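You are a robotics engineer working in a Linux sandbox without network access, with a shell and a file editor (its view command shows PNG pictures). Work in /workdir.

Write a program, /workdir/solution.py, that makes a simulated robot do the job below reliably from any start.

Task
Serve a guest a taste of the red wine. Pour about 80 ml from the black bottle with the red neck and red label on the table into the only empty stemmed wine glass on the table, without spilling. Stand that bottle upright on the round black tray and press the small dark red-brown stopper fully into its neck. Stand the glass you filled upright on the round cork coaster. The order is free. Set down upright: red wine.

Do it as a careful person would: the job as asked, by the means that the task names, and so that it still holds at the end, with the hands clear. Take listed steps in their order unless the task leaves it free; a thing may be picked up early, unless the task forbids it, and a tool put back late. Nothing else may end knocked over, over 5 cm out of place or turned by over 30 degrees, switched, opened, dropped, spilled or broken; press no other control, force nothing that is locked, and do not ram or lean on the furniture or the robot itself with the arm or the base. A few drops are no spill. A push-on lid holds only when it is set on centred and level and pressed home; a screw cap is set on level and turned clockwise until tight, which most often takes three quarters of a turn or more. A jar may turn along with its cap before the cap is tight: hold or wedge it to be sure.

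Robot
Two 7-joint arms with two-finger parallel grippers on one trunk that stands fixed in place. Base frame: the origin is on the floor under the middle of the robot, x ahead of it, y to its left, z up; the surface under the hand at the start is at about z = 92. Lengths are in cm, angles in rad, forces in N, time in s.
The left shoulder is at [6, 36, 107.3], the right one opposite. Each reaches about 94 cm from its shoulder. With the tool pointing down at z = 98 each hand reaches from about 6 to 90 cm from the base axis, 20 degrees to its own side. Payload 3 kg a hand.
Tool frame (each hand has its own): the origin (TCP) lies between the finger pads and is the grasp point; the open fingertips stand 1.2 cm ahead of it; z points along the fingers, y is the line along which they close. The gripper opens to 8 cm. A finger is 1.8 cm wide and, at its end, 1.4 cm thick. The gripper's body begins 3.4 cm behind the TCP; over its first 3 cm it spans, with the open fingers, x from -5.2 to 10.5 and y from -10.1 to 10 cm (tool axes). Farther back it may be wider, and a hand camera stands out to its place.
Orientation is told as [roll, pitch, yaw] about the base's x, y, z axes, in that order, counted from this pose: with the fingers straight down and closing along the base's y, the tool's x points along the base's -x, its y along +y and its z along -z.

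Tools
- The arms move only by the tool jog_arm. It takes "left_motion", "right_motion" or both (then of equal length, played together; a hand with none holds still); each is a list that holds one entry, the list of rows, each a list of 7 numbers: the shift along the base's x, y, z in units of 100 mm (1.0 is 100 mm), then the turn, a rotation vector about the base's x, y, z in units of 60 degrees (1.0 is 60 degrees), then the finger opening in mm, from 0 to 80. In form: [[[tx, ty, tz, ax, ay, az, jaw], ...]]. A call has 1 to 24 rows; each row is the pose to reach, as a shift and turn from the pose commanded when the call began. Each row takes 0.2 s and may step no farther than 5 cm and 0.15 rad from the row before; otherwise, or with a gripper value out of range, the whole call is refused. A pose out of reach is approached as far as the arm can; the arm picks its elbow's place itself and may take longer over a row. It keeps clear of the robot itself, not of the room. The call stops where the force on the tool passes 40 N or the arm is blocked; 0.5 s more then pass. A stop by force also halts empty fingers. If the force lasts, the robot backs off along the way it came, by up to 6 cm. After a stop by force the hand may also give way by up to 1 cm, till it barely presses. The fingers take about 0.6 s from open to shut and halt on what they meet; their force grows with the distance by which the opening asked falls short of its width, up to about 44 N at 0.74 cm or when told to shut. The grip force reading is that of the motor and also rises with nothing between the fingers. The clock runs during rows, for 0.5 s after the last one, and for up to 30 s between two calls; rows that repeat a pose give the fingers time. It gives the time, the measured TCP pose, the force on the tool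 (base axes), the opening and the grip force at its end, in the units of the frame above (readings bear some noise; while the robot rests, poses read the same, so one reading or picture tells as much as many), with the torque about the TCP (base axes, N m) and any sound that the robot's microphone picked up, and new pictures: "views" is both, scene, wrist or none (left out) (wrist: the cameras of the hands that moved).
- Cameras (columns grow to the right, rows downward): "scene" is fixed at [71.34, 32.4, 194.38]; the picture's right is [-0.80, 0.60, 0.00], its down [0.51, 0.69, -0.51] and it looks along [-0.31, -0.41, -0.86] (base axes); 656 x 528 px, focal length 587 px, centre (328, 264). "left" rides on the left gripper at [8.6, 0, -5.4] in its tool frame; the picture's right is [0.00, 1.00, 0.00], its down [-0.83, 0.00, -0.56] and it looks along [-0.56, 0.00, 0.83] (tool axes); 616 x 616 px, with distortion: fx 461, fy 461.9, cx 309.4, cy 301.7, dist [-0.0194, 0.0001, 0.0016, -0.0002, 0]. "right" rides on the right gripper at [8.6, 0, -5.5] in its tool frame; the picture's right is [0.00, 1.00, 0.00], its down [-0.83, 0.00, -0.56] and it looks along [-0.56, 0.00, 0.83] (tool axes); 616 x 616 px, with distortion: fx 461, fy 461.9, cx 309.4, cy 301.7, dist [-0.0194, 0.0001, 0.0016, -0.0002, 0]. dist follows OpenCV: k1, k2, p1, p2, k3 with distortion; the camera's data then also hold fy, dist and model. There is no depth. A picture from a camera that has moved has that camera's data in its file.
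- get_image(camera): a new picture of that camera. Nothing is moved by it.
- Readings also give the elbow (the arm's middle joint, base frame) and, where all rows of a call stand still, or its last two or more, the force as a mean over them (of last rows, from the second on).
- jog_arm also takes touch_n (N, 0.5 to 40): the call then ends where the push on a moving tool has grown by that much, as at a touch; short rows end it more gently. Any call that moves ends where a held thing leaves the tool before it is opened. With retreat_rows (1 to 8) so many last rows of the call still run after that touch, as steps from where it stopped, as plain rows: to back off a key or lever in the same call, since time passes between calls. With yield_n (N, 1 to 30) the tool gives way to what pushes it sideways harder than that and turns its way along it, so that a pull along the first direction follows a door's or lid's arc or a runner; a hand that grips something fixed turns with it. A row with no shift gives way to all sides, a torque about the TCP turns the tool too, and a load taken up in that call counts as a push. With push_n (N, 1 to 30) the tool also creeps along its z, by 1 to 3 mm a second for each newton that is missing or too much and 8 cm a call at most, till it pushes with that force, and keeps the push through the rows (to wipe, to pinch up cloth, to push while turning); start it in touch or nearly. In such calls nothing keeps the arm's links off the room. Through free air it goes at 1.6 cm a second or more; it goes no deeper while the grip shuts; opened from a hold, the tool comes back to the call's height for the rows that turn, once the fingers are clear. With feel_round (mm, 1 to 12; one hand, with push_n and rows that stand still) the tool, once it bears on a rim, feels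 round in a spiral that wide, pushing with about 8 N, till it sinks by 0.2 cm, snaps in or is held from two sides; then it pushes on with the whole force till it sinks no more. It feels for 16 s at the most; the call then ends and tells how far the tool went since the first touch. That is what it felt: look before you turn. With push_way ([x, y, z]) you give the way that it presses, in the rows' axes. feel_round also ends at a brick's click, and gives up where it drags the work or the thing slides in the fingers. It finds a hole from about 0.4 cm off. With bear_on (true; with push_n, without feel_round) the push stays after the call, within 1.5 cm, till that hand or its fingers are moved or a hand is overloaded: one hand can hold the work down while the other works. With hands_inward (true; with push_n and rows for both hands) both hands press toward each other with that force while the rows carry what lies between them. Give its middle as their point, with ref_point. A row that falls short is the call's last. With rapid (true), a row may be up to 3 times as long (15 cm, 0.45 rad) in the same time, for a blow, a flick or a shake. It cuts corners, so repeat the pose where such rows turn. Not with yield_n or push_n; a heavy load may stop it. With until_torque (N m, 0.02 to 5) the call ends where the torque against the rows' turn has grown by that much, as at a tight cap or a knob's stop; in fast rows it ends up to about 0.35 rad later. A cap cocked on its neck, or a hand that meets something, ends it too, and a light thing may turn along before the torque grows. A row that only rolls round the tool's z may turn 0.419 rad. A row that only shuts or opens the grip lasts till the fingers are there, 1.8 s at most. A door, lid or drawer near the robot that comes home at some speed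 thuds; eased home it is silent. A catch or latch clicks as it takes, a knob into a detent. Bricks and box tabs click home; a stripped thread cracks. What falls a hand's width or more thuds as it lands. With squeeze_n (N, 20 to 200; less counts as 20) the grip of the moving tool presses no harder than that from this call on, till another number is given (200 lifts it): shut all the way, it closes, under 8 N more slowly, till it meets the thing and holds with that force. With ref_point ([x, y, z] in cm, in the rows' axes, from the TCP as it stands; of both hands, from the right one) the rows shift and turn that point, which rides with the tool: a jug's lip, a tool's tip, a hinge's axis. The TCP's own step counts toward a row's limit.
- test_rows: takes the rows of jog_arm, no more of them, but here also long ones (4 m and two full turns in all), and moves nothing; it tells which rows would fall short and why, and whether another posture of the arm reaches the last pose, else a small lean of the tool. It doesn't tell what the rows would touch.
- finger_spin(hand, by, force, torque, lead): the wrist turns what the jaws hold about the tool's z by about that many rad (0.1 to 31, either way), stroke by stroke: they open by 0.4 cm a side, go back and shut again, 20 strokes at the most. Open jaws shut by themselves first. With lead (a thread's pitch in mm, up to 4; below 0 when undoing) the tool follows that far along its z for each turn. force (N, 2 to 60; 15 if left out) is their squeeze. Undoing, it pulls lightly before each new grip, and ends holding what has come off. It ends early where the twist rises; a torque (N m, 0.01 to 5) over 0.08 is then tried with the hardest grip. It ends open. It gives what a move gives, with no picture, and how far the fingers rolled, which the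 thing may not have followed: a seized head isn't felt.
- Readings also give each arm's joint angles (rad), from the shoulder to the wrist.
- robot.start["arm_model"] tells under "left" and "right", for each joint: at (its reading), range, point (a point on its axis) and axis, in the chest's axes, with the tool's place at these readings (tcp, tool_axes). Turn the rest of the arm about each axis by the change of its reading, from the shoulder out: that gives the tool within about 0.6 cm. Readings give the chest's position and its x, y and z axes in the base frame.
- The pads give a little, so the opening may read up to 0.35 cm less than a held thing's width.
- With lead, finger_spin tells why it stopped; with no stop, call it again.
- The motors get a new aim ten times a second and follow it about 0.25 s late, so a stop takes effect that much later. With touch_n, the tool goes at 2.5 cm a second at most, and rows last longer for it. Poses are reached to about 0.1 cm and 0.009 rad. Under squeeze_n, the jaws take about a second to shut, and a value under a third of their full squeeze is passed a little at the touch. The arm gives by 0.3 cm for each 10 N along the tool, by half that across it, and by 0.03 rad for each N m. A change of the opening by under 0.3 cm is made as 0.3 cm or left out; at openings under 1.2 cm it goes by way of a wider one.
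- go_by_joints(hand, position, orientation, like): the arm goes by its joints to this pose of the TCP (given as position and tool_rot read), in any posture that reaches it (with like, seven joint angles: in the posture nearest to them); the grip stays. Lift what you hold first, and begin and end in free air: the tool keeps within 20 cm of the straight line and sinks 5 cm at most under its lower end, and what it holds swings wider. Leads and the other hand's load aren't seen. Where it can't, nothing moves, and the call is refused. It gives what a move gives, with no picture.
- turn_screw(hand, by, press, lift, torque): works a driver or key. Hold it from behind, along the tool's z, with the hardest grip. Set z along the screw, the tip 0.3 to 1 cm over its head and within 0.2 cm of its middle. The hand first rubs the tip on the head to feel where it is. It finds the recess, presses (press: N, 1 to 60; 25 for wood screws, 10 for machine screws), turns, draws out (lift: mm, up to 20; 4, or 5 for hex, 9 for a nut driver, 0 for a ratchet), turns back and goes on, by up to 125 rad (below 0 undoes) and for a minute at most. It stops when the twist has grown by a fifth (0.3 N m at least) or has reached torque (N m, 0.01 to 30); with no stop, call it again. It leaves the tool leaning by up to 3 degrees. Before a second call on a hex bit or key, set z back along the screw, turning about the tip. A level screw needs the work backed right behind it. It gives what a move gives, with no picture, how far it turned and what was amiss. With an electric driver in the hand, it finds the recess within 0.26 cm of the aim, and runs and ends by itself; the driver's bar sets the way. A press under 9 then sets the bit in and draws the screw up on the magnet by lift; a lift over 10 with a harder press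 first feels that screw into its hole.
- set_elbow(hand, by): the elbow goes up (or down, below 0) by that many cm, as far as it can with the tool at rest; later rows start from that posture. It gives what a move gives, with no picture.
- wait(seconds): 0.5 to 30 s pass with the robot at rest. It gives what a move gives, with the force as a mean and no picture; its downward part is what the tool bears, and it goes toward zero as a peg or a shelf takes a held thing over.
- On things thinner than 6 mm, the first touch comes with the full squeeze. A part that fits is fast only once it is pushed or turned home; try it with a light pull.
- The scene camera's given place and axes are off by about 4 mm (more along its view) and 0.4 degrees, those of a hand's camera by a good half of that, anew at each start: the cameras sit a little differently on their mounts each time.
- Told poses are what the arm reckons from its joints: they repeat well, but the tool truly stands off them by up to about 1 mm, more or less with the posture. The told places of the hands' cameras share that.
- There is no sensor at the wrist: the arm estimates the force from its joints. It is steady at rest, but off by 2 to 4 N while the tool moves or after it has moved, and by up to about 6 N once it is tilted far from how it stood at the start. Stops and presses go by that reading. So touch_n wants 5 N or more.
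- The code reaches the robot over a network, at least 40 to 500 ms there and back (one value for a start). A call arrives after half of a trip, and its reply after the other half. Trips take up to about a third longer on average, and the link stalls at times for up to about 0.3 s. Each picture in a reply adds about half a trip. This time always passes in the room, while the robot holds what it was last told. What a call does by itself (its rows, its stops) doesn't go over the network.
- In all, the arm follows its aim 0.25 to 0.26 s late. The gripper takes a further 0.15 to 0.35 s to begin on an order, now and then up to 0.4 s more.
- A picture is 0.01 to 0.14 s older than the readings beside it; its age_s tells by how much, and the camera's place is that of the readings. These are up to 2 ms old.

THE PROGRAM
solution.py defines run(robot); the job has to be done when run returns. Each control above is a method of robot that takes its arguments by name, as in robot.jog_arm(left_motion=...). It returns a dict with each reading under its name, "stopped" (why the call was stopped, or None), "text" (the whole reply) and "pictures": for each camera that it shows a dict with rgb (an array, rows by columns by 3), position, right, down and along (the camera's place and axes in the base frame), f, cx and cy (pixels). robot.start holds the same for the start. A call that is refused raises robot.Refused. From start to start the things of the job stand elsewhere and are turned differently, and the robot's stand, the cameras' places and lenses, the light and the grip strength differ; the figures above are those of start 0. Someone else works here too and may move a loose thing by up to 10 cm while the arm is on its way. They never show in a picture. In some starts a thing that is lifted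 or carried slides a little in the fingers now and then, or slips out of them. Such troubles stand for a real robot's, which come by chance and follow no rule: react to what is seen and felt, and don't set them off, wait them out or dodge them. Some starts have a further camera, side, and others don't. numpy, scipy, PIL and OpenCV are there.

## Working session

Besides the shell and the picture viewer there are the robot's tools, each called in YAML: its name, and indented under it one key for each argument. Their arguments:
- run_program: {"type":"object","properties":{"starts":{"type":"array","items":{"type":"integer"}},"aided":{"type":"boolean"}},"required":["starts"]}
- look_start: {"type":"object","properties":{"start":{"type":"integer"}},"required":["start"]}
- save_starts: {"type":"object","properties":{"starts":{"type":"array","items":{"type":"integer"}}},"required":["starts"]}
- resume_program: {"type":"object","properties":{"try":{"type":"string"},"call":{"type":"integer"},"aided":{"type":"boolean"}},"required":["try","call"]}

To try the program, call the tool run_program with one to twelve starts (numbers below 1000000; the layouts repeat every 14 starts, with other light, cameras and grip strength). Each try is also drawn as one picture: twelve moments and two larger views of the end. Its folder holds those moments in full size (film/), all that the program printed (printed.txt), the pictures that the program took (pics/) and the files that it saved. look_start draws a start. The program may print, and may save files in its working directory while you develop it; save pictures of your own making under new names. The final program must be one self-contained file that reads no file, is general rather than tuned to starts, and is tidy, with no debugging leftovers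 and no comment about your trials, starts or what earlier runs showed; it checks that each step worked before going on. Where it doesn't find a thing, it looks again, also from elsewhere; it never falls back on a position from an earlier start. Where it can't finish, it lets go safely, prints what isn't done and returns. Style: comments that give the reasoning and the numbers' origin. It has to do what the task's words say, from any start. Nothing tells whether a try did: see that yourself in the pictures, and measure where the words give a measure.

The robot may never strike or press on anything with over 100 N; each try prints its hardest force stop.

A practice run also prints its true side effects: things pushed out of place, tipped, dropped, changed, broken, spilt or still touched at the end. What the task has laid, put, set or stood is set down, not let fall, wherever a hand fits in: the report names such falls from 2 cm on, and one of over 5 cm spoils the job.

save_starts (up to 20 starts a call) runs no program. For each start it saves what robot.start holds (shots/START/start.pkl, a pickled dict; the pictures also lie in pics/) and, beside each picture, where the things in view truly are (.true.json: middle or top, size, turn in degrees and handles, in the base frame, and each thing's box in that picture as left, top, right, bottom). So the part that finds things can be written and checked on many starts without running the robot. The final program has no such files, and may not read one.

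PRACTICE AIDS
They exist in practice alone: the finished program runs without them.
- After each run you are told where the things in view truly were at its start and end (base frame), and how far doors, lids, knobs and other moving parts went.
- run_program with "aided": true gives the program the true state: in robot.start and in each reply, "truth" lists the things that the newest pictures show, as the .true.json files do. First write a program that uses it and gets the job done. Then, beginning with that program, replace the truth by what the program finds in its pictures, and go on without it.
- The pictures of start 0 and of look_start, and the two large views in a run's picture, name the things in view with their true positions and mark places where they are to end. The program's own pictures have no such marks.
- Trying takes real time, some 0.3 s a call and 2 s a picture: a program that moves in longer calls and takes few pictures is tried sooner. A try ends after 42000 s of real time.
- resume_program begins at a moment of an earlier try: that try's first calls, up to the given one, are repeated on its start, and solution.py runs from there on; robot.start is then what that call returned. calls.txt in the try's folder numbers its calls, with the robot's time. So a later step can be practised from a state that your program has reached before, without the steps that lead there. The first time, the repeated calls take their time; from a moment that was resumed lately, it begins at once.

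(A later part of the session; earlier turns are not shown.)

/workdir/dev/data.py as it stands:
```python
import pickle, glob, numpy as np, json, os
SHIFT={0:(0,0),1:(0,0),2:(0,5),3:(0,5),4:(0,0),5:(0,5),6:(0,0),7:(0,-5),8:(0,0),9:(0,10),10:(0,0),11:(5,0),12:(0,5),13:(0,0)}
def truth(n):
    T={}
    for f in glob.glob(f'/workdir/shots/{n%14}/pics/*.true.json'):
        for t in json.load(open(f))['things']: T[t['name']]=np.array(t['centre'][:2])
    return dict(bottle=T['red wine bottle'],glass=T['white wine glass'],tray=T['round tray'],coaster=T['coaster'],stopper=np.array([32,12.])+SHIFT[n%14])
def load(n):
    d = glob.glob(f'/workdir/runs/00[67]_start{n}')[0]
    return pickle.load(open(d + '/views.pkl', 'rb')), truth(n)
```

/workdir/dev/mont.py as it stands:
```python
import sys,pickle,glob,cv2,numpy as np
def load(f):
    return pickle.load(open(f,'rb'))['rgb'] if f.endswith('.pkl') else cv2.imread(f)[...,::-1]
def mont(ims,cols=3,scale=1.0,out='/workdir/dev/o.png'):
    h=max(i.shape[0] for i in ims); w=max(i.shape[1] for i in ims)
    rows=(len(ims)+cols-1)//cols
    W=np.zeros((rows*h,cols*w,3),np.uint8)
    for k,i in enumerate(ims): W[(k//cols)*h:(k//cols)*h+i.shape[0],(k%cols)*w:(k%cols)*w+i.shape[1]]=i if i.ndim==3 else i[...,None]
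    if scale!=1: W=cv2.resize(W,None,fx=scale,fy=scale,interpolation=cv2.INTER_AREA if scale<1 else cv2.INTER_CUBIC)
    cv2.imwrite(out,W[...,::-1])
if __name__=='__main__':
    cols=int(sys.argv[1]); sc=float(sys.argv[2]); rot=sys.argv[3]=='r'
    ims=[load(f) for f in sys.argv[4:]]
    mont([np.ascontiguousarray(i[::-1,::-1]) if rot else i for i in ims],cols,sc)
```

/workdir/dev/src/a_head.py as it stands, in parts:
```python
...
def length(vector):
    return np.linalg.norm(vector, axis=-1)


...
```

```bash
cd /workdir/dev; cat src/g_job.py
```

```text
# ---------------------------------------------------------------- the job

# How each thing is taken from above.
#   height: of the TCP; width: what the jaws then read; touch: the force that ends a set-down.
#   looks: places (back, up) from the grasp where the hand stops to look on its way in.
# The glass is taken just under its rim, where it is narrow enough for the 8 cm jaws,
# and only with 25 N. The camera is on top there, so that it looks down on the rim.
GRIPS = {
    "glass": dict(hands=("left", "right"), height=GLASS_H - 0.7, dips=(60, 45, 35), roll=180,
                  squeeze=25, width=7.35, touch=5, looks=[(0, 14), (0, 4.5)]),
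    "bottle": dict(hands=("right", "left"), height=29.5, dips=(15,), roll=180,
                   squeeze=200, width=3.0, touch=10, looks=[(4, 8), (4, 0)]),
    "stopper": dict(hands=("left", "right"), height=STOPPER_H - 0.3, dips=(90,), roll=0,
                    squeeze=200, width=3.1, touch=5, looks=[(0, 20), (0, 6.9)]),
}
SUPPORT = {"tray": TRAY_FLOOR, "coaster": COASTER_H}
TRANSIT = 46.0      # TCP height for long moves: they may sink 5 cm, and the hand still clears the bottle
CARRY = 4.0         # a carried foot passes over the tray's 2.4 cm rim, yet hasn't far to fall
MOVED_BY = 13.0     # others move a thing by 10 cm at most
# Where glass and bottle stand on the tray (ahead, left of its middle, as the pouring hand
# sees it). The floor has 12.6 cm radius, and the 20 cm wide palms need 14 cm between them.
ON_TRAY = {"glass": (1.0, 7.6), "bottle": (-1.0, -6.0)}
HOVER = 3.5         # the plug over the mouth: the mouth is then where the stopper's top was at the last look
MOUTH = [[(33.3, 0.95)], [(32.85, 1.6), (33.15, 1.55), (33.35, 1.35)]]      # the black bore and the lip
PLUG = [(0, 0.85), (PLUG_H, 0.92)]
FINGERTIP = 1.2     # ahead of the TCP


class Job:
    def __init__(self, robot):
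        self.arms = Arms(robot)
        self.at = {}                        # each thing's foot
        self.floor = TABLE_Z
        self.room = None
        self.surveys = 0
        self.kind = {name: name for name in ("tray", "coaster", "stopper", "bottle", "glass")}
        self.load = {}                      # hand: (thing, the height it is held at, the pose it was lifted from)
        self.poured, self.corked = 0.0, False

    # ------------------------------------------------------------ looking

    def survey(self):
        """Look at the whole table from above; each further survey looks from other places."""
        arms, z = self.arms, self.floor + TRANSIT
        aside = 6 * toward(130 * self.surveys) * (self.surveys > 0)
        views = {hand: [] for hand in HANDS}
        if self.surveys == 0:
            views = {hand: [arms.view(hand, arms.robot.start["pictures"][hand])] for hand in HANDS}
        self.surveys += 1
        for hand, x, y, heading, dip in (("left", 46, 24, 0, 70), ("right", 46, -22, 0, 70), ("right", 66, -26, 0, 54),
                                         ("left", 66, 24, 0, 54), ("left", 62, 0, -20, 54)):
            arms.travel(hand, [np.array([x + aside[0], y + aside[1], z + 2, heading, dip, 180])])
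            views[hand].append(arms.look(hand, settle=False))
            if (hand, x) == ("right", 66):
                self.park("right")
        for hand in HANDS:
            arms.mounts[hand].calibrate(views[hand])
        views = views["left"] + views["right"]
        for name in self.kind:
            if not self.locate(name, views, anywhere=self.kind[name] == name):
                raise Trouble(f"the {name} wasn't found")
            if name == "tray" and self.room is None:
                # Triangulation is good to 0.5 cm, so only a clear difference overrules the told height.
                seen = refine(views, THINGS[name]["parts"], self.at[name], 2.5, free_height=True)[0]
                if abs(seen[2] - self.floor) > 1.0:
                    self.floor, self.at[name] = seen[2], seen
        self.room = Room(views, self.at, self.floor, {hand: arms.chains[hand].shoulder for hand in HANDS})

    def ground(self, xy):
        """The height of what a thing standing at this place stands on."""
        for name, radius in (("tray", 12.6), ("coaster", 5.0)):
            if name in self.at and length(xy - self.at[name][:2]) < radius:
                return self.floor + SUPPORT[name]
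        return self.floor

    def locate(self, name, views, anywhere=False):
        """Find a thing in these views, near its last place or anywhere, and note where it is."""
        kind, box, floor, taken = self.kind[name], AREA, self.floor, []
        if not anywhere:
            x, y, floor = self.at[name]
            box = (x - MOVED_BY, x + MOVED_BY, y - MOVED_BY, y + MOVED_BY)
            taken = [self.at["bottle"]] if name == "glass" else []
        foot, score = find(views, kind, floor, box, taken)
        if name not in SUPPORT and self.ground(foot[:2]) != floor:
            foot = refine(views, THINGS[kind]["parts"], at_height(foot[:2], self.ground(foot[:2])))[0]
        found = score >= THINGS[kind]["least"]
        self.note(name, foot, score, found)
        if found:
            self.at[name] = foot
        return found

    def note(self, *a): pass

    def park(self, hand):
        """Swing an idle arm out to its own side."""
        chain = self.arms.chains[hand]
        heading = 62.0 * chain.side
        pose = np.array([*(chain.shoulder[:2] + 40 * toward(heading)), self.floor + TRANSIT, heading, 60, 180])
        if length(pose[:3] - self.arms.tool(hand)[0]) > 2:
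            self.arms.travel(hand, [pose])

    def overlook(self, hand, name):
        """A slanting view of a thing's place, in which a bowl doesn't hide what it stands on."""
        chain, xy = self.arms.chains[hand], self.at[name][:2]
        for offset in np.array([-25, 0, -50, 25, -75, 50, -100]) * chain.side:
            heading = chain.outward(xy) + offset
            pose = np.array([*(xy - 17 * toward(heading)), self.floor + TRANSIT, heading, 90, 0])
            if length(pose[:3] - self.arms.tool(hand)[0]) < 1.5:
                return self.arms.look(hand, settle=False)
            if chain.posture([pose]) is not None:
                self.arms.travel(hand, [pose])
                return self.arms.look(hand)
        raise Trouble(f"the {hand} camera can't be brought over the {name}")

    def confirm(self, hand, target, *names):
        """Look at the tray or coaster and at what should stand on it."""
        view = self.overlook(hand, target)
        for name in (target, *names):
            if not self.locate(name, [view]):
                raise Trouble(f"the {name} isn't to be seen where it was")

    # ------------------------------------------------------------ taking and setting down

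    def stances(self, hand, name, foot, dips, easiest):
        """Poses that hold a thing with its foot there, the roomiest first, each with its cost.

        The fingers point outward from the shoulder, turned by an offset that is best near easiest.
        """
        grip, chain, found = GRIPS[name], self.arms.chains[hand], []
        offsets = np.arange(-75.0, 76, 15)
        for dip in dips:
            poses = np.array([[*(foot + grip["height"] * UP), chain.outward(foot[:2]) + offset, dip, grip["roll"]]
                              for offset in offsets])
            costs = self.room.crowding(hand, name, poses) + ((offsets - easiest) / 40) ** 2
            found += zip(costs + (dips[0] - dip) / 20, poses)
        return sorted(found, key=lambda item: item[0])

    def approach(self, name, pose):
        """The way in to a grasp: a pose at transit height, then those for looking."""
        way = [pose + [*(-back * toward(pose[3])), up, 0, 0, 0] for back, up in GRIPS[name]["looks"]]
        return [pose_at(at_height(way[0][:2], self.floor + TRANSIT), pose)] + way

    def plan(self, name, goal):
        """A hand and the poses by which it takes a thing and brings it over the goal."""
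        over = at_height(goal[:2], max(goal[2], self.floor + CARRY))
        for hand in GRIPS[name]["hands"]:
            chain = self.arms.chains[hand]
            # The wrist has most freedom with level fingers turned 40 degrees outward, steep ones 15.
            easiest = (40 if name == "bottle" else 15) * chain.side
            for cost, grasp in self.stances(hand, name, self.at[name], GRIPS[name]["dips"], easiest):
                way = [self.approach(name, grasp)[0], grasp]
                if cost > 40 or chain.posture(way) is None:
                    continue
                for cost, end in self.stances(hand, name, over, [grasp[4]], grasp[3] - chain.outward(grasp[:2]))[:5]:
                    if cost < 40 and chain.posture(way + [end]) is not None:
                        return hand, way + [end]
        raise Trouble(f"no hand can bring the {name} to its place")

    def take(self, name, goal):
        """Grasp a thing, looking again and again on the way in.

        Returns the hand that holds it and the pose that would hold it over the goal.
        """
        arms, grip = self.arms, GRIPS[name]
        for _ in range(4):
            hand, way = self.plan(name, goal)
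            other = HANDS[hand == "left"]
            if name == "bottle":
                self.overlook(other, "tray")        # a held bottle hides the tray from its own camera
            else:
                self.park(other)
            arms.travel(hand, way)
            if self.home_in(hand, name, way[1]):
                arms.grip(hand, grip["squeeze"], grip["width"])
                self.load[hand] = name, grip["height"], arms.pose[hand].copy()
                return hand, way[-1]
            self.rise(hand)
        raise Trouble(f"the {name} keeps moving")

    def home_in(self, hand, name, grasp):
        """Bring the open jaws round a thing; False if it has moved so far that a new plan is due."""
        def grasp_now():
            return np.append(self.at[name] + GRIPS[name]["height"] * UP, grasp[3:])

        last = len(GRIPS[name]["looks"])
        for stage in [*range(last), last, last, last]:
            before = self.at[name]
            pose = self.approach(name, grasp_now())[stage]
            if length(pose[:3] - self.arms.pose[hand][:3]) > 0.1:
                self.arms.follow(hand, [pose])
            if not self.locate(name, [self.arms.look(hand)]):
                raise Trouble(f"the {name} isn't to be seen under the hand")
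            if length(self.at[name][:2] - grasp[:2]) > 2.5:
                return False
            if stage == last and length(self.at[name] - before) < 0.2:
                break
        if self.arms.follow(hand, [self.approach(name, grasp_now())[last], grasp_now()], pace=1.0, touch_n=7):
            raise Trouble(f"the hand met something on its way round the {name}")
        return True

    def rise(self, hand):
        """Take an empty hand up to transit height; level fingers first draw back from what is between them."""
        arms, chain, pose = self.arms, self.arms.chains[hand], self.arms.pose[hand]
        if pose[2] > self.floor + TRANSIT - 1:
            return
        if pose[4] < 30:
            pose = pose - [*(7 * toward(pose[3])), 0, 0, 0, 0]
            arms.follow(hand, [pose])
        # Far out, the arm only gets that high by coming in as well, once it is over the bottle's top.
        for inward in (0, 4, 8, 12, 16, 20):
            top = pose_at(at_height(pose[:2] - inward * toward(chain.outward(pose[:2])), self.floor + TRANSIT), pose)
            joints = chain.solve(top, arms.readings[hand + "_joint angles"])
            if joints is not None and joints[3] > 0.9:
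                break
        arms.follow(hand, [pose_at(at_height(pose[:2], max(pose[2], top[2] - 8)), pose), top], pace=4.5)

    def carry(self, hand, end, short=0.0):
        """Take the load to a pose, or to that far short of it, round whatever stands in the way."""
        name, height, _ = self.load[hand]
        way = self.room.route(hand, name, self.arms.pose[hand], end, height)
        way = way[length(way[:, :2] - end[:2]) >= short]
        if len(way):
            self.arms.follow(hand, way, pace=2.5, spin=4.0)

    def put(self, hand):
        """Sink the load till it stands, let go and withdraw."""
        arms = self.arms
        name, height, _ = self.load[hand]
        xy = arms.pose[hand][:2]
        drop = arms.pose[hand][2] - height - self.floor + 1.0
        if not arms.shift(hand, -drop * UP, pace=0.45, touch_n=GRIPS[name]["touch"]):
            raise Trouble(f"the {name} met nothing to stand on")
        # A touch far too early means a rim or some other thing under the foot.
        if arms.tool(hand)[0][2] - height - self.ground(xy) > 1.8:
            raise Trouble(f"something is in the way under the {name}")
        self.at[name] = at_height(xy, self.ground(xy))
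        if self.kind[name] == "glass":
            self.kind[name] = "moved glass"
        arms.release(hand)
        del self.load[hand]
        self.rise(hand)

    def bring(self, name, target, offset, tolerance):
        """See to it that the glass or bottle stands on the target, at that offset from its middle."""
        arms = self.arms

        def goal():
            return self.at[target] + at_height(offset, SUPPORT[target])

        for _ in range(4):
            if length(self.at[name] - goal()) < tolerance:
                return
            hand, end = self.take(name, goal())
            watcher = HANDS[hand == "left"] if name == "bottle" else hand
            arms.shift(hand, (self.floor + CARRY - self.at[name][2]) * UP, pace=1.0)
            # Look for the target again from 13 cm off, where the load doesn't yet hide it, and over it.
            for short in (13, 0, 0, 0):
                end[:2] = goal()[:2]
                self.carry(hand, end, short)
                self.locate(target, [arms.look(watcher)])
                if short == 0 and length(goal()[:2] - end[:2]) < 0.5:
                    break
            self.put(hand)
            self.confirm(watcher, target, name)
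        raise Trouble(f"the {name} doesn't stay on the {target}")

    def let_go(self):
        """After a trouble: stand any load where it was taken from, and bring both hands up."""
        arms = self.arms
        for hand in HANDS[::-1]:
            try:
                if arms.held[hand] is not None:
                    name, height, origin = self.load[hand]
                    over = origin.copy()
                    over[2] = max(self.floor + CARRY + height, arms.pose[hand][2])
                    arms.shift(hand, (over[2] - arms.pose[hand][2]) * UP)
                    self.carry(hand, over)
                    arms.follow(hand, [origin + [0, 0, 2.5, 0, 0, 0]])
                    self.put(hand)
            except Slipped as trouble:
                print(trouble)
            arms.release(hand)
            self.load.pop(hand, None)
            self.rise(hand)

    # ------------------------------------------------------------ the steps

    def serve(self):
        """Bring glass and bottle to the tray, and pour."""
        pour = Pour(self)
        for name, (ahead, left) in ON_TRAY.items():
            self.bring(name, "tray", ahead * toward(pour.heading) + left * toward(pour.heading + 90), 1.2)
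        pour.run()

    def plug_miss(self, view, depth):
        """How far the bore lies from the tip of the plug, which hangs that far under the TCP.

        Both are found in one picture, so the camera's own errors drop out.
        """
        tip, free = view.tool[0] - depth * UP, view.free
        head = np.vstack([circle(tip + height * UP, 1.7) for height in (1.6, STOPPER_H)])
        view.free = free * (1 - view.cover(head))
        tip = refine([view], [PLUG], tip, 0.2)[0]
        view.free = free * (1 - view.cover(np.vstack([head, circle(tip, 1.0)])))
        self.at["bottle"] = refine([view], MOUTH, self.at["bottle"], 0.5)[0]
        self.note("plug", np.append(tip - view.tool[0], self.at["bottle"][:2] - tip[:2]), 0, True)
        return at_height(self.at["bottle"][:2] - tip[:2], 0.0)

    def plugged(self, view):
        """Whether the stopper's head, not its pale plug, shows just over the lip."""
        near = 0.9 * toward(bearing(view.eye - self.at["bottle"]) + np.linspace(-40, 40, 9))
        pixels = view.project(self.at["bottle"] + at_height(near, BOTTLE_H + 0.3))
        return sample(view.layer("maroon"), pixels).mean() > 0.5

    def insert(self, hand):
        """Push the held stopper into the neck. The bore forgives 1 mm, and the bottle is
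        too light to feel round on, so after a miss the plug is lifted and aimed anew."""
        arms, depth = self.arms, GRIPS["stopper"]["height"]
        for _ in range(4):
            view = arms.look(hand)
            if not self.locate("bottle", [view]):
                raise Trouble("the bottle's mouth isn't to be seen")
            off = at_height(self.at["bottle"][:2] - view.tool[0][:2], 0.0)
            if length(off) < 0.8:
                break
            arms.shift(hand, off)
        lip = self.at["bottle"][2] + BOTTLE_H
        for attempt in range(10):
            # Should the pictures mislead, later attempts are spread round their aim.
            aside = self.plug_miss(view, depth) + at_height(0.12 * toward(137.0 * attempt) * (attempt > 2), 0.0)
            here = pose_at(arms.tool(hand)[0], arms.pose[hand])
            over = here + [*aside, 0, 0, 0]
            near = pose_at(at_height(over[:2], lip + depth + 0.4), over)
            arms.follow(hand, [pose_at(here[:3] + 0.5 * UP * (attempt > 0), here), over + [0, 0, 0.5 * (attempt > 0), 0, 0, 0]], pace=0.5)
            arms.follow(hand, [near], pace=0.6, touch_n=6)
            arms.stand(hand, 12, push_n=25)
            view = arms.look(hand)
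            self.note("pushed", np.array([arms.tool(hand)[0][2] - lip]), self.plugged(view), True)
            if self.plugged(view):
                return
            depth = arms.tool(hand)[0][2] - lip     # it stands on the lip, however it has slid
        raise Trouble("the stopper doesn't go into the neck")

    def press_home(self, hand):
        """Press on the stopper's top with shut fingers, and check its seat by their height."""
        arms = self.arms
        top = self.at["bottle"] + (BOTTLE_H + STOPPER_H - PLUG_H + FINGERTIP) * UP
        arms.follow(hand, [pose_at(top + 2 * UP, arms.pose[hand])])
        arms.jaw[hand] = 0
        arms.stand(hand, 3)
        arms.stand(hand, 18, push_n=30)
        proud = arms.tool(hand)[0][2] - top[2]
        self.note("proud", np.array([proud]), 0, True)
        arms.follow(hand, [pose_at(top + 2 * UP, arms.pose[hand])])
        arms.release(hand)
        if abs(proud) > 0.3:
            raise Trouble(f"the stopper's top is {proud:.1f} cm off its seat")

    def stopper(self):
        """Set the stopper into the neck of the bottle on the tray and press it home."""
        arms = self.arms
        self.bring("bottle", "tray", np.zeros(2), 8.5)
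        hand, end = self.take("stopper", self.at["bottle"] + (BOTTLE_H + HOVER) * UP)
        arms.shift(hand, (end[2] - arms.pose[hand][2]) * UP)
        self.carry(hand, end)
        self.insert(hand)
        arms.release(hand)
        del self.load[hand], self.kind["stopper"]
        self.kind["bottle"] = "stoppered bottle"
        self.at["stopper"] = self.at["bottle"] + (BOTTLE_H - PLUG_H) * UP
        self.press_home(hand)
        self.corked = True
        self.rise(hand)

    def deliver(self):
        self.bring("glass", "coaster", np.zeros(2), 0.8)
```

```bash
cd /workdir/dev; cat z2.py hooks.py lib.py t25.py t16.py; ls; ls /workdir
```

```text
def dry(self, gauge): self.job.note('dry', np.array([gauge.read(self.arms.look('left'))]), gauge.weight.mean(), True); self.job.served = True
Pour.flow = dry
def run(robot):
    j = Job(robot); j.served = False
    for k in range(3):
        try:
            j.survey(); log('floor', j.floor, [m.place for m in j.arms.mounts.values()])
            if not j.served: log('STEP serve'); j.serve()
            if not j.corked: log('STEP stopper'); j.stopper()
            log('STEP deliver'); j.deliver()
            print('DONE', j.arms.readings['clock']); return
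        except Trouble as t:
            print('TROUBLE', round(j.arms.readings['clock']), t); log('TROUBLE', t)
            if not isinstance(t, Slipped): return
            j.let_go()
        except Exception:
            import traceback; log(traceback.format_exc()); print(traceback.format_exc()[-600:]); return

# ---- DEV HOOKS
import pickle, time
np.set_printoptions(precision=2, suppress=True, linewidth=200)
LOG = open('log.txt', 'w'); NV = [0]; TRUTH = {}
TN = {'red wine bottle': 'bottle', 'white wine glass': 'glass', 'round tray': 'tray', 'coaster': 'coaster', 'red wine stopper': 'stopper'}
def log(*a): print(*a, file=LOG, flush=True)
def _truth(r):
    for t in (r.get('truth') or []):
        if t['name'] in TN: TRUTH[TN[t['name']]] = np.array([*t['centre'][:2], t['foot_top_z'][0], t['tilt']])
_call = Arms.call
def call(self, control, **kw):
    try: s = _call(self, control, **kw)
    except Trouble as t:
        log('REFUSED', t); raise
    h = kw.get('hand') or ('left' if 'left_motion' in kw else 'right' if 'right_motion' in kw else None)
    r = self.readings
    if h: log(f"{r['clock']:6.1f} {control[:4]} {h[0]} {self.tool(h)[0]} q{np.array(r[h + '_joint angles']).round(1)} F{np.array(r[h + '_wrist_force']).round(0)} w{r[h + '_grip_width']}", {k: v for k, v in kw.items() if k.endswith('_n') or k == 'feel_round'} or '', s or '', r['text'][:400].replace('\n', ' ') if ('feel_round' in kw or (s and 'touch_n' not in kw)) else '', [(k, v) for k, v in r.items() if 'sound' in k or 'heard' in k] or '')
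    return s
Arms.call = call
def look(self, hand, settle=True):
    if settle: self.call('wait', seconds=0.5)
    r = self.robot.get_image(camera=hand); _truth(r)
    return self.view(hand, r['pictures'][hand])
Arms.look = look
_view = Arms.view
def view(self, hand, picture):
    v = _view(self, hand, picture); v.n = NV[0]; NV[0] += 1
    pickle.dump(dict(pic=dict(picture), tool=v.tool, opening=self.opening(hand), hand=hand, mount=(v.mount.place, v.mount.axes), truth=dict(TRUTH), clock=self.readings['clock']), open(f'v{v.n:03d}.pkl', 'wb'))
    return v
Arms.view = view
def note(self, name, foot, score, found):
    log(f'   v{NV[0] - 1:03d} {name} {foot} score {score:.3f} {"" if found else "NOT FOUND"}', *(('err', foot - TRUTH[name][:3], TRUTH[name][3]) if name in TRUTH else ()))
Job.note = note
_swing = Arms.swing
def swing(self, hand, place, axes, posture, splits=2):
    t = self.readings['clock']; ok = _swing(self, hand, place, axes, posture, splits); r = self.readings
    log(f"{r['clock']:6.1f} swing{splits} {hand[0]} {'ok' if ok else 'REFUSED'} {pose_of(place, axes)} q{np.array(r[hand + '_joint angles']).round(1)} like{posture.round(1)}")
    return ok
Arms.swing = swing
import glob
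for f in sorted(glob.glob('/workdir/dev/src/[a-y]_*.py')): exec(compile(open(f).read(),f,'exec'))
import data, pickle
np.set_printoptions(precision=2,suppress=True,linewidth=200)
from mont import mont
def V(run,n):
    d=pickle.load(open(glob.glob(f'/workdir/runs/{run}')[0]+f'/v{n:03d}.pkl','rb'))
    m=Mount.__new__(Mount); m.place,m.axes=d['mount']
    v=View(d['pic'],d['tool'],d['opening'],m); v.truth=d['truth']; v.hand=d['hand']; return v
def draw(v,parts,foot,col=(0,255,0),im=None,step=3):
    im=v.rgb.copy() if im is None else im
    for part in parts:
        for u in v.project(outline(v,part,np.array(foot,float))[0])[::step]: cv2.circle(im,(int(round(u[0])),int(round(u[1]))),1,col,-1)
    return im
def views_of(n):
    D,T=data.load(n); M={}; W=[]
    for d in D:
        M.setdefault(d['cam'],Mount(d,d['tool']))
        v=View(d,d['tool'],d['width'],M[d['cam']]); v.cam=d['cam']; W.append(v)
    for h in HANDS: M[h].calibrate([w for w in W if w.cam==h])
    return W,{k:at_height(v,92.) for k,v in T.items()}
from lib import *
import time
s=pickle.load(open('../shots/0/start.pkl','rb'))
class Rb: start=s
R=pickle.load(open('rooms.pkl','rb'))
for n,(D,T) in R.items():
    j=Job(Rb); j.at=dict(T); j.room=Room.__new__(Room); j.room.at=j.at; j.room.floor=92.; j.room.distance=D; j.room.shoulders={h:j.arms.chains[h].shoulder for h in HANDS}
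    p=Pour(j); o=f'{n:2d}'
    def P(name,goal):
        t=time.time()
        try: h,w=j.plan(name,goal)
        except Trouble: return ' | NONE'
        c=j.arms.chains[h]; q=c.posture(w)
        if name!='stopper': j.at[name]=goal
        return f' | {h[0]} d{w[1][4]:.0f} {w[1][3]-c.outward(w[1][:2]):3.0f}>{w[2][3]-c.outward(w[2][:2]):3.0f} q3{q[2]:4.1f} q5{q[4]:4.1f} c{j.room.crowding(h,name,w[1][None])[0]:4.1f} {time.time()-t:.1f}s'
    for name,(a,l) in ON_TRAY.items(): o+=P(name,T['tray']+at_height(a*toward(p.heading)+l*toward(p.heading+90),.4))
    o+=P('stopper',j.at['bottle']+36.8*UP); o+=P('glass',T['coaster']+.6*UP); print(o)
from lib import *
s=pickle.load(open('../shots/0/start.pkl','rb')); C={h:Chain(s,h) for h in HANDS}
R={}
for n in range(14,28):
    W,T=views_of(n); R[n%14]=(Room(W,T,92.,{h:C[h].shoulder for h in HANDS}).distance,T)
pickle.dump(R,open('rooms.pkl','wb'))
base.py
build.sh
data.py
ex1.py
ex2.py
ex3.py
ex4.py
ex5.py
hooks.py
lib.py
mont.py
o.png
o1.png
prof.py
rooms.pkl
src
t1.py
t10.py
t11.py
t12.py
t13.py
t14.py
t15.py
t16.py
t17.py
t18.py
t19.py
t2.py
t20.py
t21.py
t22.py
t23.py
t24.py
t25.py
t26.py
t3.py
t4.py
t5.py
t6.py
t7.py
t8.py
t9.py
z0.py
z1.py
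z2.py
__pycache__
dev
m0.png
m1.png
m2.png
pics
runs
s0.png
shots
solution.py
start0
w0.png
w1.png
w2.png
w3.png
```

View /workdir/start0/pics/000_scene.png

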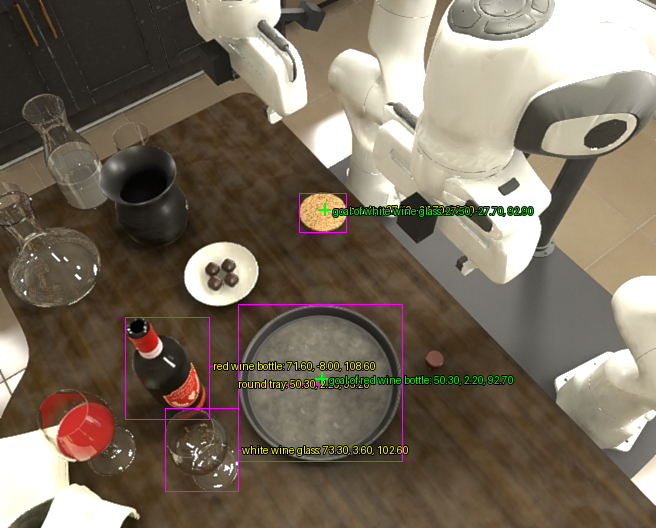

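```bash
cd /workdir/dev; time python3 t25.py; cat t26.py; cat mont.py; ls ../runs; cat ../runs/013_start7/log.txt | tail -70
```

```text
 0 | l d35 -15>-15 q3 1.0 q5-0.1 c 1.2 0.4s | r d15 -45>-45 q3 0.1 q5-1.3 c 0.0 0.1s | l d90  15> 15 q3 0.0 q5 0.0 c 0.0 0.1s | l d60 -15>  0 q3-0.1 q5 0.1 c 0.0 0.3s
 1 | l d35  15> 15 q3 0.1 q5-0.4 c 0.0 0.1s | r d15 -45>-45 q3 0.1 q5-1.3 c 0.0 0.1s | l d90  15> 15 q3 0.0 q5 0.0 c 0.0 0.1s | l d60 -15>  0 q3-0.1 q5 0.1 c 0.0 0.1s
 2 | l d45   0>  0 q3-0.0 q5-0.0 c 0.3 0.1s | r d15 -45>-45 q3 0.1 q5-1.3 c 0.0 0.1s | r d90 -15>-15 q3-0.0 q5 0.0 c 0.0 0.7s | l d60 -15>-15 q3-0.1 q5 0.1 c 0.0 0.2s
 3 | l d45  15> 15 q3 0.0 q5-0.3 c 0.0 0.3s | r d15 -60>-60 q3 0.1 q5-1.3 c 1.8 0.1s | r d90 -15>-15 q3-0.0 q5 0.0 c 0.0 0.9s | l d60 -15> 15 q3-0.1 q5 0.1 c 0.0 0.2s
 4 | l d45  15> 15 q3 0.2 q5-0.4 c 0.0 0.4s | r d15 -45>-45 q3 0.1 q5-1.3 c 0.0 0.2s | l d90  15> 15 q3 0.0 q5 0.0 c 0.0 0.1s | l d60 -15>  0 q3-0.1 q5 0.1 c 0.0 0.2s
 5 | l d60  15> 15 q3 0.0 q5-0.2 c 0.0 0.1s | r d15 -15>-15 q3 0.1 q5-1.1 c 3.4 0.1s | r d90 -15>-15 q3-0.0 q5 0.0 c 4.4 0.9s | l d35   0> 75 q3-0.5 q5-0.7 c 0.2 1.7s
 6 | l d60  15> 15 q3 0.0 q5-0.2 c 0.0 0.1s | r d15 -45>-45 q3 0.1 q5-1.3 c 0.0 0.1s | l d90  15> 15 q3 0.0 q5 0.0 c 0.0 0.1s | l d60 -15>-15 q3-0.1 q5 0.1 c 0.0 0.2s
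 7 | l d45  15> 15 q3 0.2 q5-0.4 c 0.0 0.4s | r d15 -30>-30 q3-0.0 q5-1.2 c 0.6 0.1s | NONE | l d60 -15>  0 q3-0.8 q5 0.0 c 0.5 0.3s
 8 | l d45  15> 15 q3 0.1 q5-0.3 c 0.0 0.4s | r d15 -45>-45 q3 0.1 q5-1.3 c 0.0 0.1s | l d90  15> 15 q3 0.0 q5 0.0 c 0.0 0.1s | l d60 -15>  0 q3-0.1 q5 0.1 c 0.0 0.4s
 9 | l d45  15> 15 q3 0.0 q5-0.3 c 0.3 0.1s | r d15  15> 15 q3 1.0 q5-0.1 c 0.8 0.2s | NONE | l d60 -15> 30 q3-0.6 q5-0.3 c 0.3 0.5s
10 | l d45   0>  0 q3 0.0 q5-0.0 c 1.0 0.3s | r d15 -45>-45 q3 0.1 q5-1.3 c 0.0 0.1s | l d90  15> 15 q3 0.0 q5 0.0 c 0.0 0.1s | l d60 -15>-15 q3-0.1 q5 0.1 c 0.0 0.2s
11 | l d35  15> 15 q3 0.3 q5-0.5 c 0.0 0.3s | r d15 -45>-45 q3 0.1 q5-1.3 c 0.0 0.2s | l d90  15> 15 q3 0.0 q5 0.0 c 0.0 0.1s | l d60 -15> 15 q3-0.1 q5 0.1 c 0.1 0.2s
12 | l d60  15> 15 q3 0.0 q5-0.2 c 0.0 0.1s | r d15 -45>-45 q3 0.1 q5-1.3 c 0.0 0.1s | r d90 -15>-15 q3-0.0 q5 0.0 c 0.0 0.9s | l d60 -15>-15 q3-0.6 q5-0.4 c 0.0 0.2s
13 | l d35  15> 15 q3 0.2 q5-0.5 c 0.0 0.5s | r d15 -45>-45 q3 0.1 q5-1.3 c 0.3 0.1s | l d90  15> 15 q3 0.0 q5 0.0 c 0.0 0.1s | l d60 -15>  0 q3-0.1 q5 0.1 c 0.0 0.4s
from lib import *
s=pickle.load(open('../shots/0/start.pkl','rb')); C={h:Chain(s,h) for h in HANDS}
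print(C['left'].limits)
for h in HANDS:
  c=C[h]
  for xy in ((32,7),(32,17),(32,22),(26,26),(60.5,1.6),(55,14)):
    o=f'{h} {xy}'
    for z in (138,132.3,115,95.1):
        pose=np.array([*xy,z,c.outward(xy)+15*c.side,90,0]); L=c.limits.copy(); c.limits=L+np.array([[-.15],[.15]])
        q=c.posture([pose]); c.limits=L
        o+=f' | {z} '+('-' if q is None else str(q[[1,2,3,5]].round(2)))
    print(o)
import sys,pickle,glob,cv2,numpy as np
def load(f):
    return pickle.load(open(f,'rb'))['rgb'] if f.endswith('.pkl') else cv2.imread(f)[...,::-1]
def mont(ims,cols=3,scale=1.0,out='/workdir/dev/o.png'):
    h=max(i.shape[0] for i in ims); w=max(i.shape[1] for i in ims)
    rows=(len(ims)+cols-1)//cols
    W=np.zeros((rows*h,cols*w,3),np.uint8)
    for k,i in enumerate(ims): W[(k//cols)*h:(k//cols)*h+i.shape[0],(k%cols)*w:(k%cols)*w+i.shape[1]]=i if i.ndim==3 else i[...,None]
    if scale!=1: W=cv2.resize(W,None,fx=scale,fy=scale,interpolation=cv2.INTER_AREA if scale<1 else cv2.INTER_CUBIC)
    cv2.imwrite(out,W[...,::-1])
if __name__=='__main__':
    cols=int(sys.argv[1]); sc=float(sys.argv[2]); rot=sys.argv[3]=='r'
    ims=[load(f) for f in sys.argv[4:]]
    mont([np.ascontiguousarray(i[::-1,::-1]) if rot else i for i in ims],cols,sc)
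002_start6
003_start6
004_start6
005_start6
006_start14
006_start15
006_start16
006_start17
007_start18
007_start19
007_start20
007_start21
007_start22
007_start23
007_start24
007_start25
007_start26
007_start27
008_start0
008_start11
008_start7
008_start9
009_start0
010_start0
010_start11
010_start7
010_start9
011_start2
012_start0
012_start1
012_start11
012_start4
012_start7
012_start9
013_start0
013_start1
013_start11
013_start4
013_start7
013_start9
014_start7
015_start7
  88.4 jog_ r [ 85.71 -34.2  121.47] q[ 0.   0.4 -0.1  1.5 -1.8  0.2 -1.3] F[-2.  4.  0.] w2.94 {'squeeze_n': 200}   
  90.3 jog_ r [ 85.78 -34.3  125.48] q[ 0.   0.4 -0.1  1.5 -1.6  0.2 -1.5] F[  1.   5. -12.] w2.94    
  95.1 jog_ r [ 62.97 -11.92 125.52] q[ 0.3 -0.2  0.2  2.1 -1.6  0.6 -1.3] F[  0.   2. -11.] w2.93    
   v017 tray [61.5   7.57 92.  ] score 0.402  err [-0.1  -0.13  0.  ] 0.0
  99.0 jog_ r [ 60.06   1.7  125.45] q[ 0.4 -0.   0.4  1.9 -1.5  0.9 -1.3] F[  0.   2. -11.] w2.93    
   v018 tray [61.5   7.56 92.  ] score 0.299  err [-0.1  -0.14  0.  ] 0.0
 103.6 jog_ r [ 60.1    1.65 121.92] q[ 0.4  0.   0.4  2.  -1.6  0.9 -1.2] F[-1.  4. -5.] w2.93 {'touch_n': 10} stopped in row 14 (right hand): the force on the tool changed by as much as was asked; the commanded pose now lies on the row's line, as far along as the tool got  
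 106.2 jog_ r [ 60.13   1.66 121.89] q[ 0.4  0.   0.4  2.  -1.6  0.9 -1.2] F[-0.  4.  0.] w7.99    
 107.6 jog_ r [ 53.2    2.81 121.92] q[ 0.5 -0.1  0.4  2.1 -1.5  1.  -1.2] F[ 2.  3. -0.] w7.99    
 109.3 jog_ r [ 53.21   2.92 137.97] q[ 0.5 -0.2  0.4  1.8 -1.3  1.  -1.6] F[-0.  4. -1.] w7.99    
   v019 tray [61.47  7.58 92.  ] score 0.287  err [-0.13 -0.12  0.  ] 0.0
   v019 bottle [60.11  1.88 92.4 ] score 0.161  err [-0.29  0.18  0.  ] 0.0
 111.2 swing2 r ok [ 52.13   2.41 134.4   -3.83   0.   180.  ] q[ 0.8 -0.2  0.1  2.1 -1.7  1.  -1.2] like[ 0.8 -0.2  0.1  2.1 -1.8  1.  -1.2]
 113.8 jog_ r [ 52.1    2.4  104.92] q[ 0.8  0.2  0.2  2.3 -2.   1.3 -0.6] F[-2.  4.  1.] w7.99    
   v021 tray [61.48  7.56 92.  ] score 0.191  err [-0.12 -0.14  0.  ] 0.0
   v021 glass [63.16 14.91 92.4 ] score 0.032  err [ 0.06 -0.29  0.  ] 0.0
   v021 bottle [60.09  1.89 92.4 ] score 0.168  err [-0.31  0.19  0.  ] 0.0
   v022 bottle [60.59  1.62 92.4 ] score 0.000  err [ 0.19 -0.08  0.  ] 0.0
 115.6 jog_ r [ 54.67   2.03 105.01] q[ 0.8  0.2  0.1  2.3 -2.1  1.2 -0.6] F[-1.  5.  1.] w7.99    
 118.5 jog_ r [ 60.02   1.65 105.06] q[ 0.7  0.3  0.1  2.2 -2.2  1.1 -0.6] F[-2.  4.  0.] w7.99 {'touch_n': 7}   
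 120.1 jog_ r [ 60.02   1.69 105.07] q[ 0.7  0.3  0.1  2.2 -2.2  1.1 -0.6] F[-2.  4.  1.] w7.43 {'squeeze_n': 200}   
 122.1 swing2 l ok [ 53.27  29.22 134.91 -55.83  36.     0.  ] q[-0.  -0.5 -0.   2.1  0.9  1.1 -1.3] like[-0.1 -0.5 -0.   2.1  0.9  1.1 -1.3]
 124.6 jog_ l [ 53.16  29.22 108.87] q[ 0.1 -0.4 -0.1  2.6  1.2  0.8 -1.9] F[ 4. -2. -1.] w8.0    
   v023 glass [62.91 15.38 92.53] score 0.316  err [-0.19  0.18  0.13] 0.0
 127.7 jog_ r [ 61.77   1.32 108.23] q[ 0.7  0.2  0.1  2.1 -2.1  1.1 -0.7] F[ -1.   4. -12.] w7.43    
 133.0 jog_ r [ 61.39  -4.58 108.75] q[ 0.7  0.1  0.   2.3 -2.2  1.  -1.7] F[ -0.   4. -12.] w7.43    
 134.7 jog_ r [ 61.2   -6.05 111.6 ] q[ 0.7  0.  -0.   2.3 -2.2  1.  -1.9] F[ -0.   4. -12.] w7.43    
   v024 mouth [20.25  0.    0.05] score 0.486 
   v025 dry [0.] score 0.999 
 137.8 jog_ r [ 61.24  -6.04 111.59] q[ 0.7  0.  -0.   2.3 -2.2  1.  -1.9] F[ -1.   4. -11.] w7.43    
   v026 poured [0.] score 0.000 
 146.3 jog_ r [ 61.73   0.19 107.93] q[ 0.7  0.2  0.1  2.2 -2.2  1.1 -0.8] F[ -1.   4. -11.] w7.43    
 147.9 jog_ r [ 61.77   1.39 108.33] q[ 0.7  0.2  0.   2.1 -2.1  1.1 -0.7] F[ -2.   4. -11.] w7.43    
 148.8 jog_ r [ 60.07   1.61 107.01] q[ 0.7  0.2  0.1  2.2 -2.1  1.1 -0.6] F[ -0.   4. -12.] w7.43    
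 151.2 jog_ r [ 60.07   1.65 105.08] q[ 0.7  0.3  0.1  2.2 -2.2  1.1 -0.6] F[-1.  5. -8.] w7.43 {'touch_n': 10} stopped in row 9 (right hand): the force on the tool changed by as much as was asked; the commanded pose now lies on the row's line, as far along as the tool got  
 153.6 jog_ r [ 60.08   1.65 105.11] q[ 0.7  0.3  0.1  2.2 -2.2  1.1 -0.6] F[-2.  5.  1.] w8.0    
 154.9 jog_ r [ 53.06   2.15 105.07] q[ 0.8  0.2  0.1  2.3 -2.1  1.2 -0.6] F[-1.  5.  0.] w8.0    
 157.7 jog_ r [ 53.13   2.09 138.  ] q[ 0.7 -0.2  0.1  2.  -1.7  0.9 -1.3] F[-2.  4.  0.] w8.0    
 158.4 jog_ l [ 53.27  29.18 108.9 ] q[ 0.1 -0.4 -0.1  2.6  1.2  0.8 -1.9] F[ 2. -2. -0.] w8.0    
 160.9 jog_ l [ 53.26  29.25 138.01] q[ 0.  -0.5 -0.1  2.1  0.8  1.2 -1.2] F[ 3. -2. -2.] w8.0    
 162.8 swing2 l ok [ 51.05  20.98 138.     0.    90.    52.15] q[ 0.3 -0.1  0.   1.4  0.   1.9 -0.6] like[ 0.3 -0.1 -0.   1.4 -0.   1.9 -0.6]
   v027 tray [61.52  7.54 92.  ] score 0.286  err [-0.08 -0.16  0.  ] 0.0
   v027 glass [63.3 15.  92.4] score 0.028  err [ 0.2 -0.2  0. ] 0.0
   v027 bottle [60.19  1.83 92.4 ] score 0.159  err [-0.31  0.23  0.  ] 0.0
STEP stopper
 168.2 swing2 r ok [ 24.77 -71.31 138.   -62.    60.   180.  ] q[-1.  -0.7 -0.1  2.1 -0.1  1.2 -3.1] like[-1.  -0.7 -0.   2.1 -0.   1.2 -3.1]
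 170.1 swing2 l ok [ 31.86   6.98 138.     0.    90.    33.31] q[ 0.7 -0.4  0.1  1.7  0.   1.9  0.2] like[ 0.8 -0.4  0.1  1.7  0.   1.9  0.2]
   v028 stopper [31.96  6.91 92.  ] score 0.353  err [-0.04 -0.09  0.  ] 0.0
 174.3 jog_ l [ 31.98   6.86 115.09] q[ 0.7 -0.5  0.1  2.4  0.   1.3  0.2] F[ 3. -1.  0.] w8.0    
   v029 stopper [32.02  6.92 92.  ] score 0.260  err [ 0.02 -0.08  0.  ] 0.0
 177.5 jog_ l [ 32.04   6.96 101.94] q[ 0.7 -0.4  0.1  2.6  0.1  0.9  0.2] F[ 1. -0.  1.] w8.0    
   v030 stopper [31.94  6.98 92.  ] score 0.183  err [-0.06 -0.02  0.  ] 0.0
 182.6 jog_ l [31.93  6.93 95.1 ] q[ 0.7 -0.3  0.1  2.7  0.1  0.7  0.2] F[ 2. -1.  1.] w8.0 {'touch_n': 7}   
 184.3 jog_ l [31.92  6.94 95.09] q[ 0.7 -0.3  0.1  2.7  0.1  0.7  0.2] F[ 2. -1.  1.] w3.06 {'squeeze_n': 200}   
 188.6 jog_ l [ 31.95   6.94 132.35] q[ 0.7 -0.5  0.1  1.9  0.   1.7  0.2] F[3. 0. 0.] w3.06    
 192.8 jog_ l [ 60.13   1.93 132.3 ] q[ 0.6  0.5 -0.   0.7  0.   2.   0.3] F[2. 0. 1.] w3.06    
   v031 bottle [60.26  1.63 92.4 ] score 0.199  err [-0.24  0.03  0.  ] 0.0
   v031 plug [-0.44  0.15 -2.25] score 0.000 
 195.4 jog_ l [ 60.31   1.48 132.28] q[ 0.6  0.6 -0.   0.6  0.   2.   0.3] F[ 2. -1.  0.] w3.06    
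   v032 bottle [60.3   1.61 92.4 ] score 0.201  err [-0.2   0.01  0.  ] 0.0
   v032 plug [-0.54  0.17 -2.12] score 0.000 
 197.9 jog_ l [ 60.36   1.61 132.26] q[ 0.6  0.6 -0.   0.6  0.   2.   0.3] F[ 2. -1.  0.] w3.06    
   v033 bottle [60.29  1.62 92.4 ] score 0.208  err [-0.21  0.02  0.  ] 0.0
   v033 plug [-0.44  0.12 -2.26] score 0.000 
 201.2 jog_ l [ 60.3    1.64 129.48] q[ 0.6  0.4 -0.   0.9 -0.   1.8  0.3] F[ 3. -1.  0.] w3.06    
 204.3 jog_ l [ 60.33   1.67 128.77] q[ 0.6  0.4 -0.   1.   0.   1.8  0.3] F[3. 0. 1.] w3.06 {'touch_n': 5} stopped in row 7 (left hand): the force on the tool changed by as much as was asked; the commanded pose now lies on the row's line, as far along as the tool got  
   v034 proud [1.67] score 0.000 
 210.1 jog_ l [ 60.17   1.73 128.75] q[ 0.6  0.4 -0.   1.   0.   1.7  0.3] F[ 6. -1. 29.] w3.06 {'push_n': 30}   
   v035 proud [1.65] score 0.000 
TROUBLE the stopper doesn't go into the neck
real	0m22.962s
user	0m22.791s
sys	0m0.108s
```

```bash
cd /workdir/dev; cat > t27.py <<'EOF'
from lib import *
R=pickle.load(open('rooms.pkl','rb'))
for n,(D,T) in R.items():
    print(n,{k:tuple(v[:2].round(0)) for k,v in T.items()}, 'c-s',length(T['coaster']-T['stopper']).round(0),'c-t',length(T['coaster']-T['tray']).round(0),'s-t',length(T['stopper']-T['tray']).round(0))
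EOF
python3 t27.py | sed 's/np.float64//g'; python3 t26.py; tail -30 ../runs/005_start6/calls.txt; ls -la --time-style=full-iso ../runs/005_start6 | head -40
```

```text
0 {'bottle': ((72.0), (-8.0)), 'glass': ((73.0), (4.0)), 'tray': ((50.0), (2.0)), 'coaster': ((28.0), (-28.0)), 'stopper': ((32.0), (12.0))} c-s 40.0 c-t 38.0 s-t 21.0
1 {'bottle': ((69.0), (-14.0)), 'glass': ((76.0), (22.0)), 'tray': ((53.0), (8.0)), 'coaster': ((33.0), (-34.0)), 'stopper': ((32.0), (12.0))} c-s 46.0 c-t 46.0 s-t 22.0
2 {'bottle': ((73.0), (-25.0)), 'glass': ((75.0), (24.0)), 'tray': ((53.0), (13.0)), 'coaster': ((32.0), (-9.0)), 'stopper': ((32.0), (17.0))} c-s 26.0 c-t 31.0 s-t 22.0
3 {'bottle': ((79.0), (-27.0)), 'glass': ((76.0), (8.0)), 'tray': ((53.0), (13.0)), 'coaster': ((32.0), (-30.0)), 'stopper': ((32.0), (17.0))} c-s 47.0 c-t 48.0 s-t 22.0
4 {'bottle': ((76.0), (-30.0)), 'glass': ((66.0), (-12.0)), 'tray': ((52.0), (14.0)), 'coaster': ((33.0), (-25.0)), 'stopper': ((32.0), (12.0))} c-s 37.0 c-t 43.0 s-t 20.0
5 {'bottle': ((86.0), (-24.0)), 'glass': ((76.0), (19.0)), 'tray': ((53.0), (13.0)), 'coaster': ((30.0), (5.0)), 'stopper': ((32.0), (17.0))} c-s 12.0 c-t 25.0 s-t 22.0
6 {'bottle': ((66.0), (-16.0)), 'glass': ((74.0), (15.0)), 'tray': ((53.0), (8.0)), 'coaster': ((26.0), (-5.0)), 'stopper': ((32.0), (12.0))} c-s 18.0 c-t 30.0 s-t 22.0
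7 {'bottle': ((86.0), (-34.0)), 'glass': ((64.0), (-19.0)), 'tray': ((62.0), (8.0)), 'coaster': ((37.0), (-28.0)), 'stopper': ((32.0), (7.0))} c-s 35.0 c-t 43.0 s-t 30.0
8 {'bottle': ((72.0), (-20.0)), 'glass': ((74.0), (0.0)), 'tray': ((53.0), (2.0)), 'coaster': ((27.0), (-30.0)), 'stopper': ((32.0), (12.0))} c-s 43.0 c-t 41.0 s-t 23.0
9 {'bottle': ((85.0), (-12.0)), 'glass': ((78.0), (14.0)), 'tray': ((55.0), (20.0)), 'coaster': ((30.0), (5.0)), 'stopper': ((32.0), (22.0))} c-s 17.0 c-t 29.0 s-t 23.0
10 {'bottle': ((75.0), (-2.0)), 'glass': ((74.0), (11.0)), 'tray': ((53.0), (8.0)), 'coaster': ((26.0), (-10.0)), 'stopper': ((32.0), (12.0))} c-s 23.0 c-t 33.0 s-t 22.0
11 {'bottle': ((75.0), (-23.0)), 'glass': ((81.0), (2.0)), 'tray': ((58.0), (10.0)), 'coaster': ((32.0), (-33.0)), 'stopper': ((37.0), (12.0))} c-s 45.0 c-t 50.0 s-t 21.0
12 {'bottle': ((55.0), (-7.0)), 'glass': ((74.0), (18.0)), 'tray': ((51.0), (14.0)), 'coaster': ((28.0), (-18.0)), 'stopper': ((32.0), (17.0))} c-s 35.0 c-t 39.0 s-t 19.0
13 {'bottle': ((80.0), (-30.0)), 'glass': ((71.0), (-14.0)), 'tray': ((53.0), (8.0)), 'coaster': ((34.0), (-30.0)), 'stopper': ((32.0), (12.0))} c-s 42.0 c-t 43.0 s-t 22.0
[[-2.86 -1.73 -2.86  0.1  -2.86 -0.58 -3.65]
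 [ 2.86  1.73  2.86  3.04  2.86  3.12  2.08]]
left (32, 7) | 138 [-0.39  0.01  1.66  1.86] | 132.3 [-0.46  0.01  1.89  1.72] | 115 [-0.54  0.01  2.39  1.28] | 95.1 [-0.28  0.02  2.73  0.7 ]
left (32, 17) | 138 [-0.57  0.01  1.81  1.9 ] | 132.3 [-0.65  0.02  2.03  1.77] | 115 [-0.76  0.02  2.55  1.36] | 95.1 [-0.52  0.02  2.93  0.73]
left (32, 22) | 138 [-0.64  0.02  1.86  1.93] | 132.3 [-0.73  0.02  2.07  1.8 ] | 115 - | 95.1 [-0.63  0.03  3.    0.77]
left (26, 26) | 138 - | 132.3 - | 115 - | 95.1 -
left (60.5, 1.6) | 138 - | 132.3 - | 115 [ 0.27 -0.    1.51  1.36] | 95.1 [ 0.41 -0.01  1.82  0.91]
left (55, 14) | 138 [0.1  0.   1.12 1.91] | 132.3 [-0.    0.    1.42  1.73] | 115 [-0.08  0.    1.95  1.26] | 95.1 [0.13 0.   2.24 0.77]
right (32, 7) | 138 [-0.03  0.    1.29  1.88] | 132.3 [-0.12  0.    1.55  1.71] | 115 [-0.18  0.    2.07  1.25] | 95.1 [0.04 0.   2.36 0.74]
right (32, 17) | 138 [ 0.43 -0.    0.62  2.09] | 132.3 [ 0.2  -0.    1.15  1.79] | 115 [ 0.09 -0.    1.75  1.3 ] | 95.1 [ 0.27 -0.    2.04  0.83]
right (32, 22) | 138 - | 132.3 [ 0.47 -0.01  0.74  1.93] | 115 [ 0.24 -0.    1.55  1.35] | 95.1 [ 0.39 -0.01  1.86  0.89]
right (26, 26) | 138 - | 132.3 - | 115 [ 0.29 -0.    1.48  1.37] | 95.1 [ 0.43 -0.01  1.79  0.92]
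right (60.5, 1.6) | 138 - | 132.3 - | 115 [ 0.33 -0.    1.42  1.39] | 95.1 [ 0.46 -0.01  1.74  0.94]
right (55, 14) | 138 - | 132.3 - | 115 [ 0.49 -0.01  1.18  1.47] | 95.1 [ 0.58 -0.01  1.55  1.01]
80 131.1 s wait
81 132.8 s jog_arm
82 134.4 s wait
83 136.1 s wait
84 137.8 s jog_arm
85 139.5 s wait
86 141.2 s wait
87 142.9 s jog_arm
88 144.6 s wait
89 146.2 s wait
90 147.9 s jog_arm
91 149.6 s wait
92 151.2 s wait
93 153.0 s jog_arm
94 154.7 s wait
95 156.4 s wait
96 158.5 s jog_arm
97 158.7 s get_image
98 160.2 s jog_arm
99 160.4 s get_image
100 161.8 s jog_arm
101 161.9 s get_image
102 163.3 s jog_arm
103 163.5 s get_image
104 164.9 s jog_arm
105 165.1 s get_image
106 167.3 s jog_arm
107 167.4 s get_image
108 170.0 s jog_arm
109 171.7 s jog_arm
total 8084
drwxr-xr-x  4 agent agent    4096 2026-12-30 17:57:32.881921376 +0000 .
drwxr-xr-x 44 agent agent    4096 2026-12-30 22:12:20.746566193 +0000 ..
-rw-r--r--  1 agent agent    1973 1970-01-01 00:00:00.000000000 +0000 calls.txt
drwxr-xr-x  2 agent agent    4096 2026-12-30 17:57:32.873921376 +0000 film
-rw-r--r--  1 agent agent 1387491 1970-01-01 00:00:00.000000000 +0000 film.png
drwxr-xr-x  2 agent agent    4096 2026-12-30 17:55:24.091891646 +0000 pics
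-rw-r--r--  1 agent agent    3619 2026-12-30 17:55:31.282853769 +0000 printed.txt
-rw-r--r--  1 agent agent    7528 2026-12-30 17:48:55.652215323 +0000 solution.py
-rw-r--r--  1 agent agent 1139202 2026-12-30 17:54:56.429914777 +0000 v000_left_yaw-45.pkl
-rw-r--r--  1 agent agent 1139202 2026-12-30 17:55:02.179861013 +0000 v001_left_yaw-60.pkl
-rw-r--r--  1 agent agent 1139202 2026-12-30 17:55:06.888678441 +0000 v002_left_yaw-75.pkl
-rw-r--r--  1 agent agent 1139202 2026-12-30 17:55:11.590269114 +0000 v003_left_yaw-90.pkl
-rw-r--r--  1 agent agent 1139202 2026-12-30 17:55:16.913360532 +0000 v004_left_yaw-105.pkl
-rw-r--r--  1 agent agent 1139202 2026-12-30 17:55:24.106719217 +0000 v005_left_yaw-120.pkl
```

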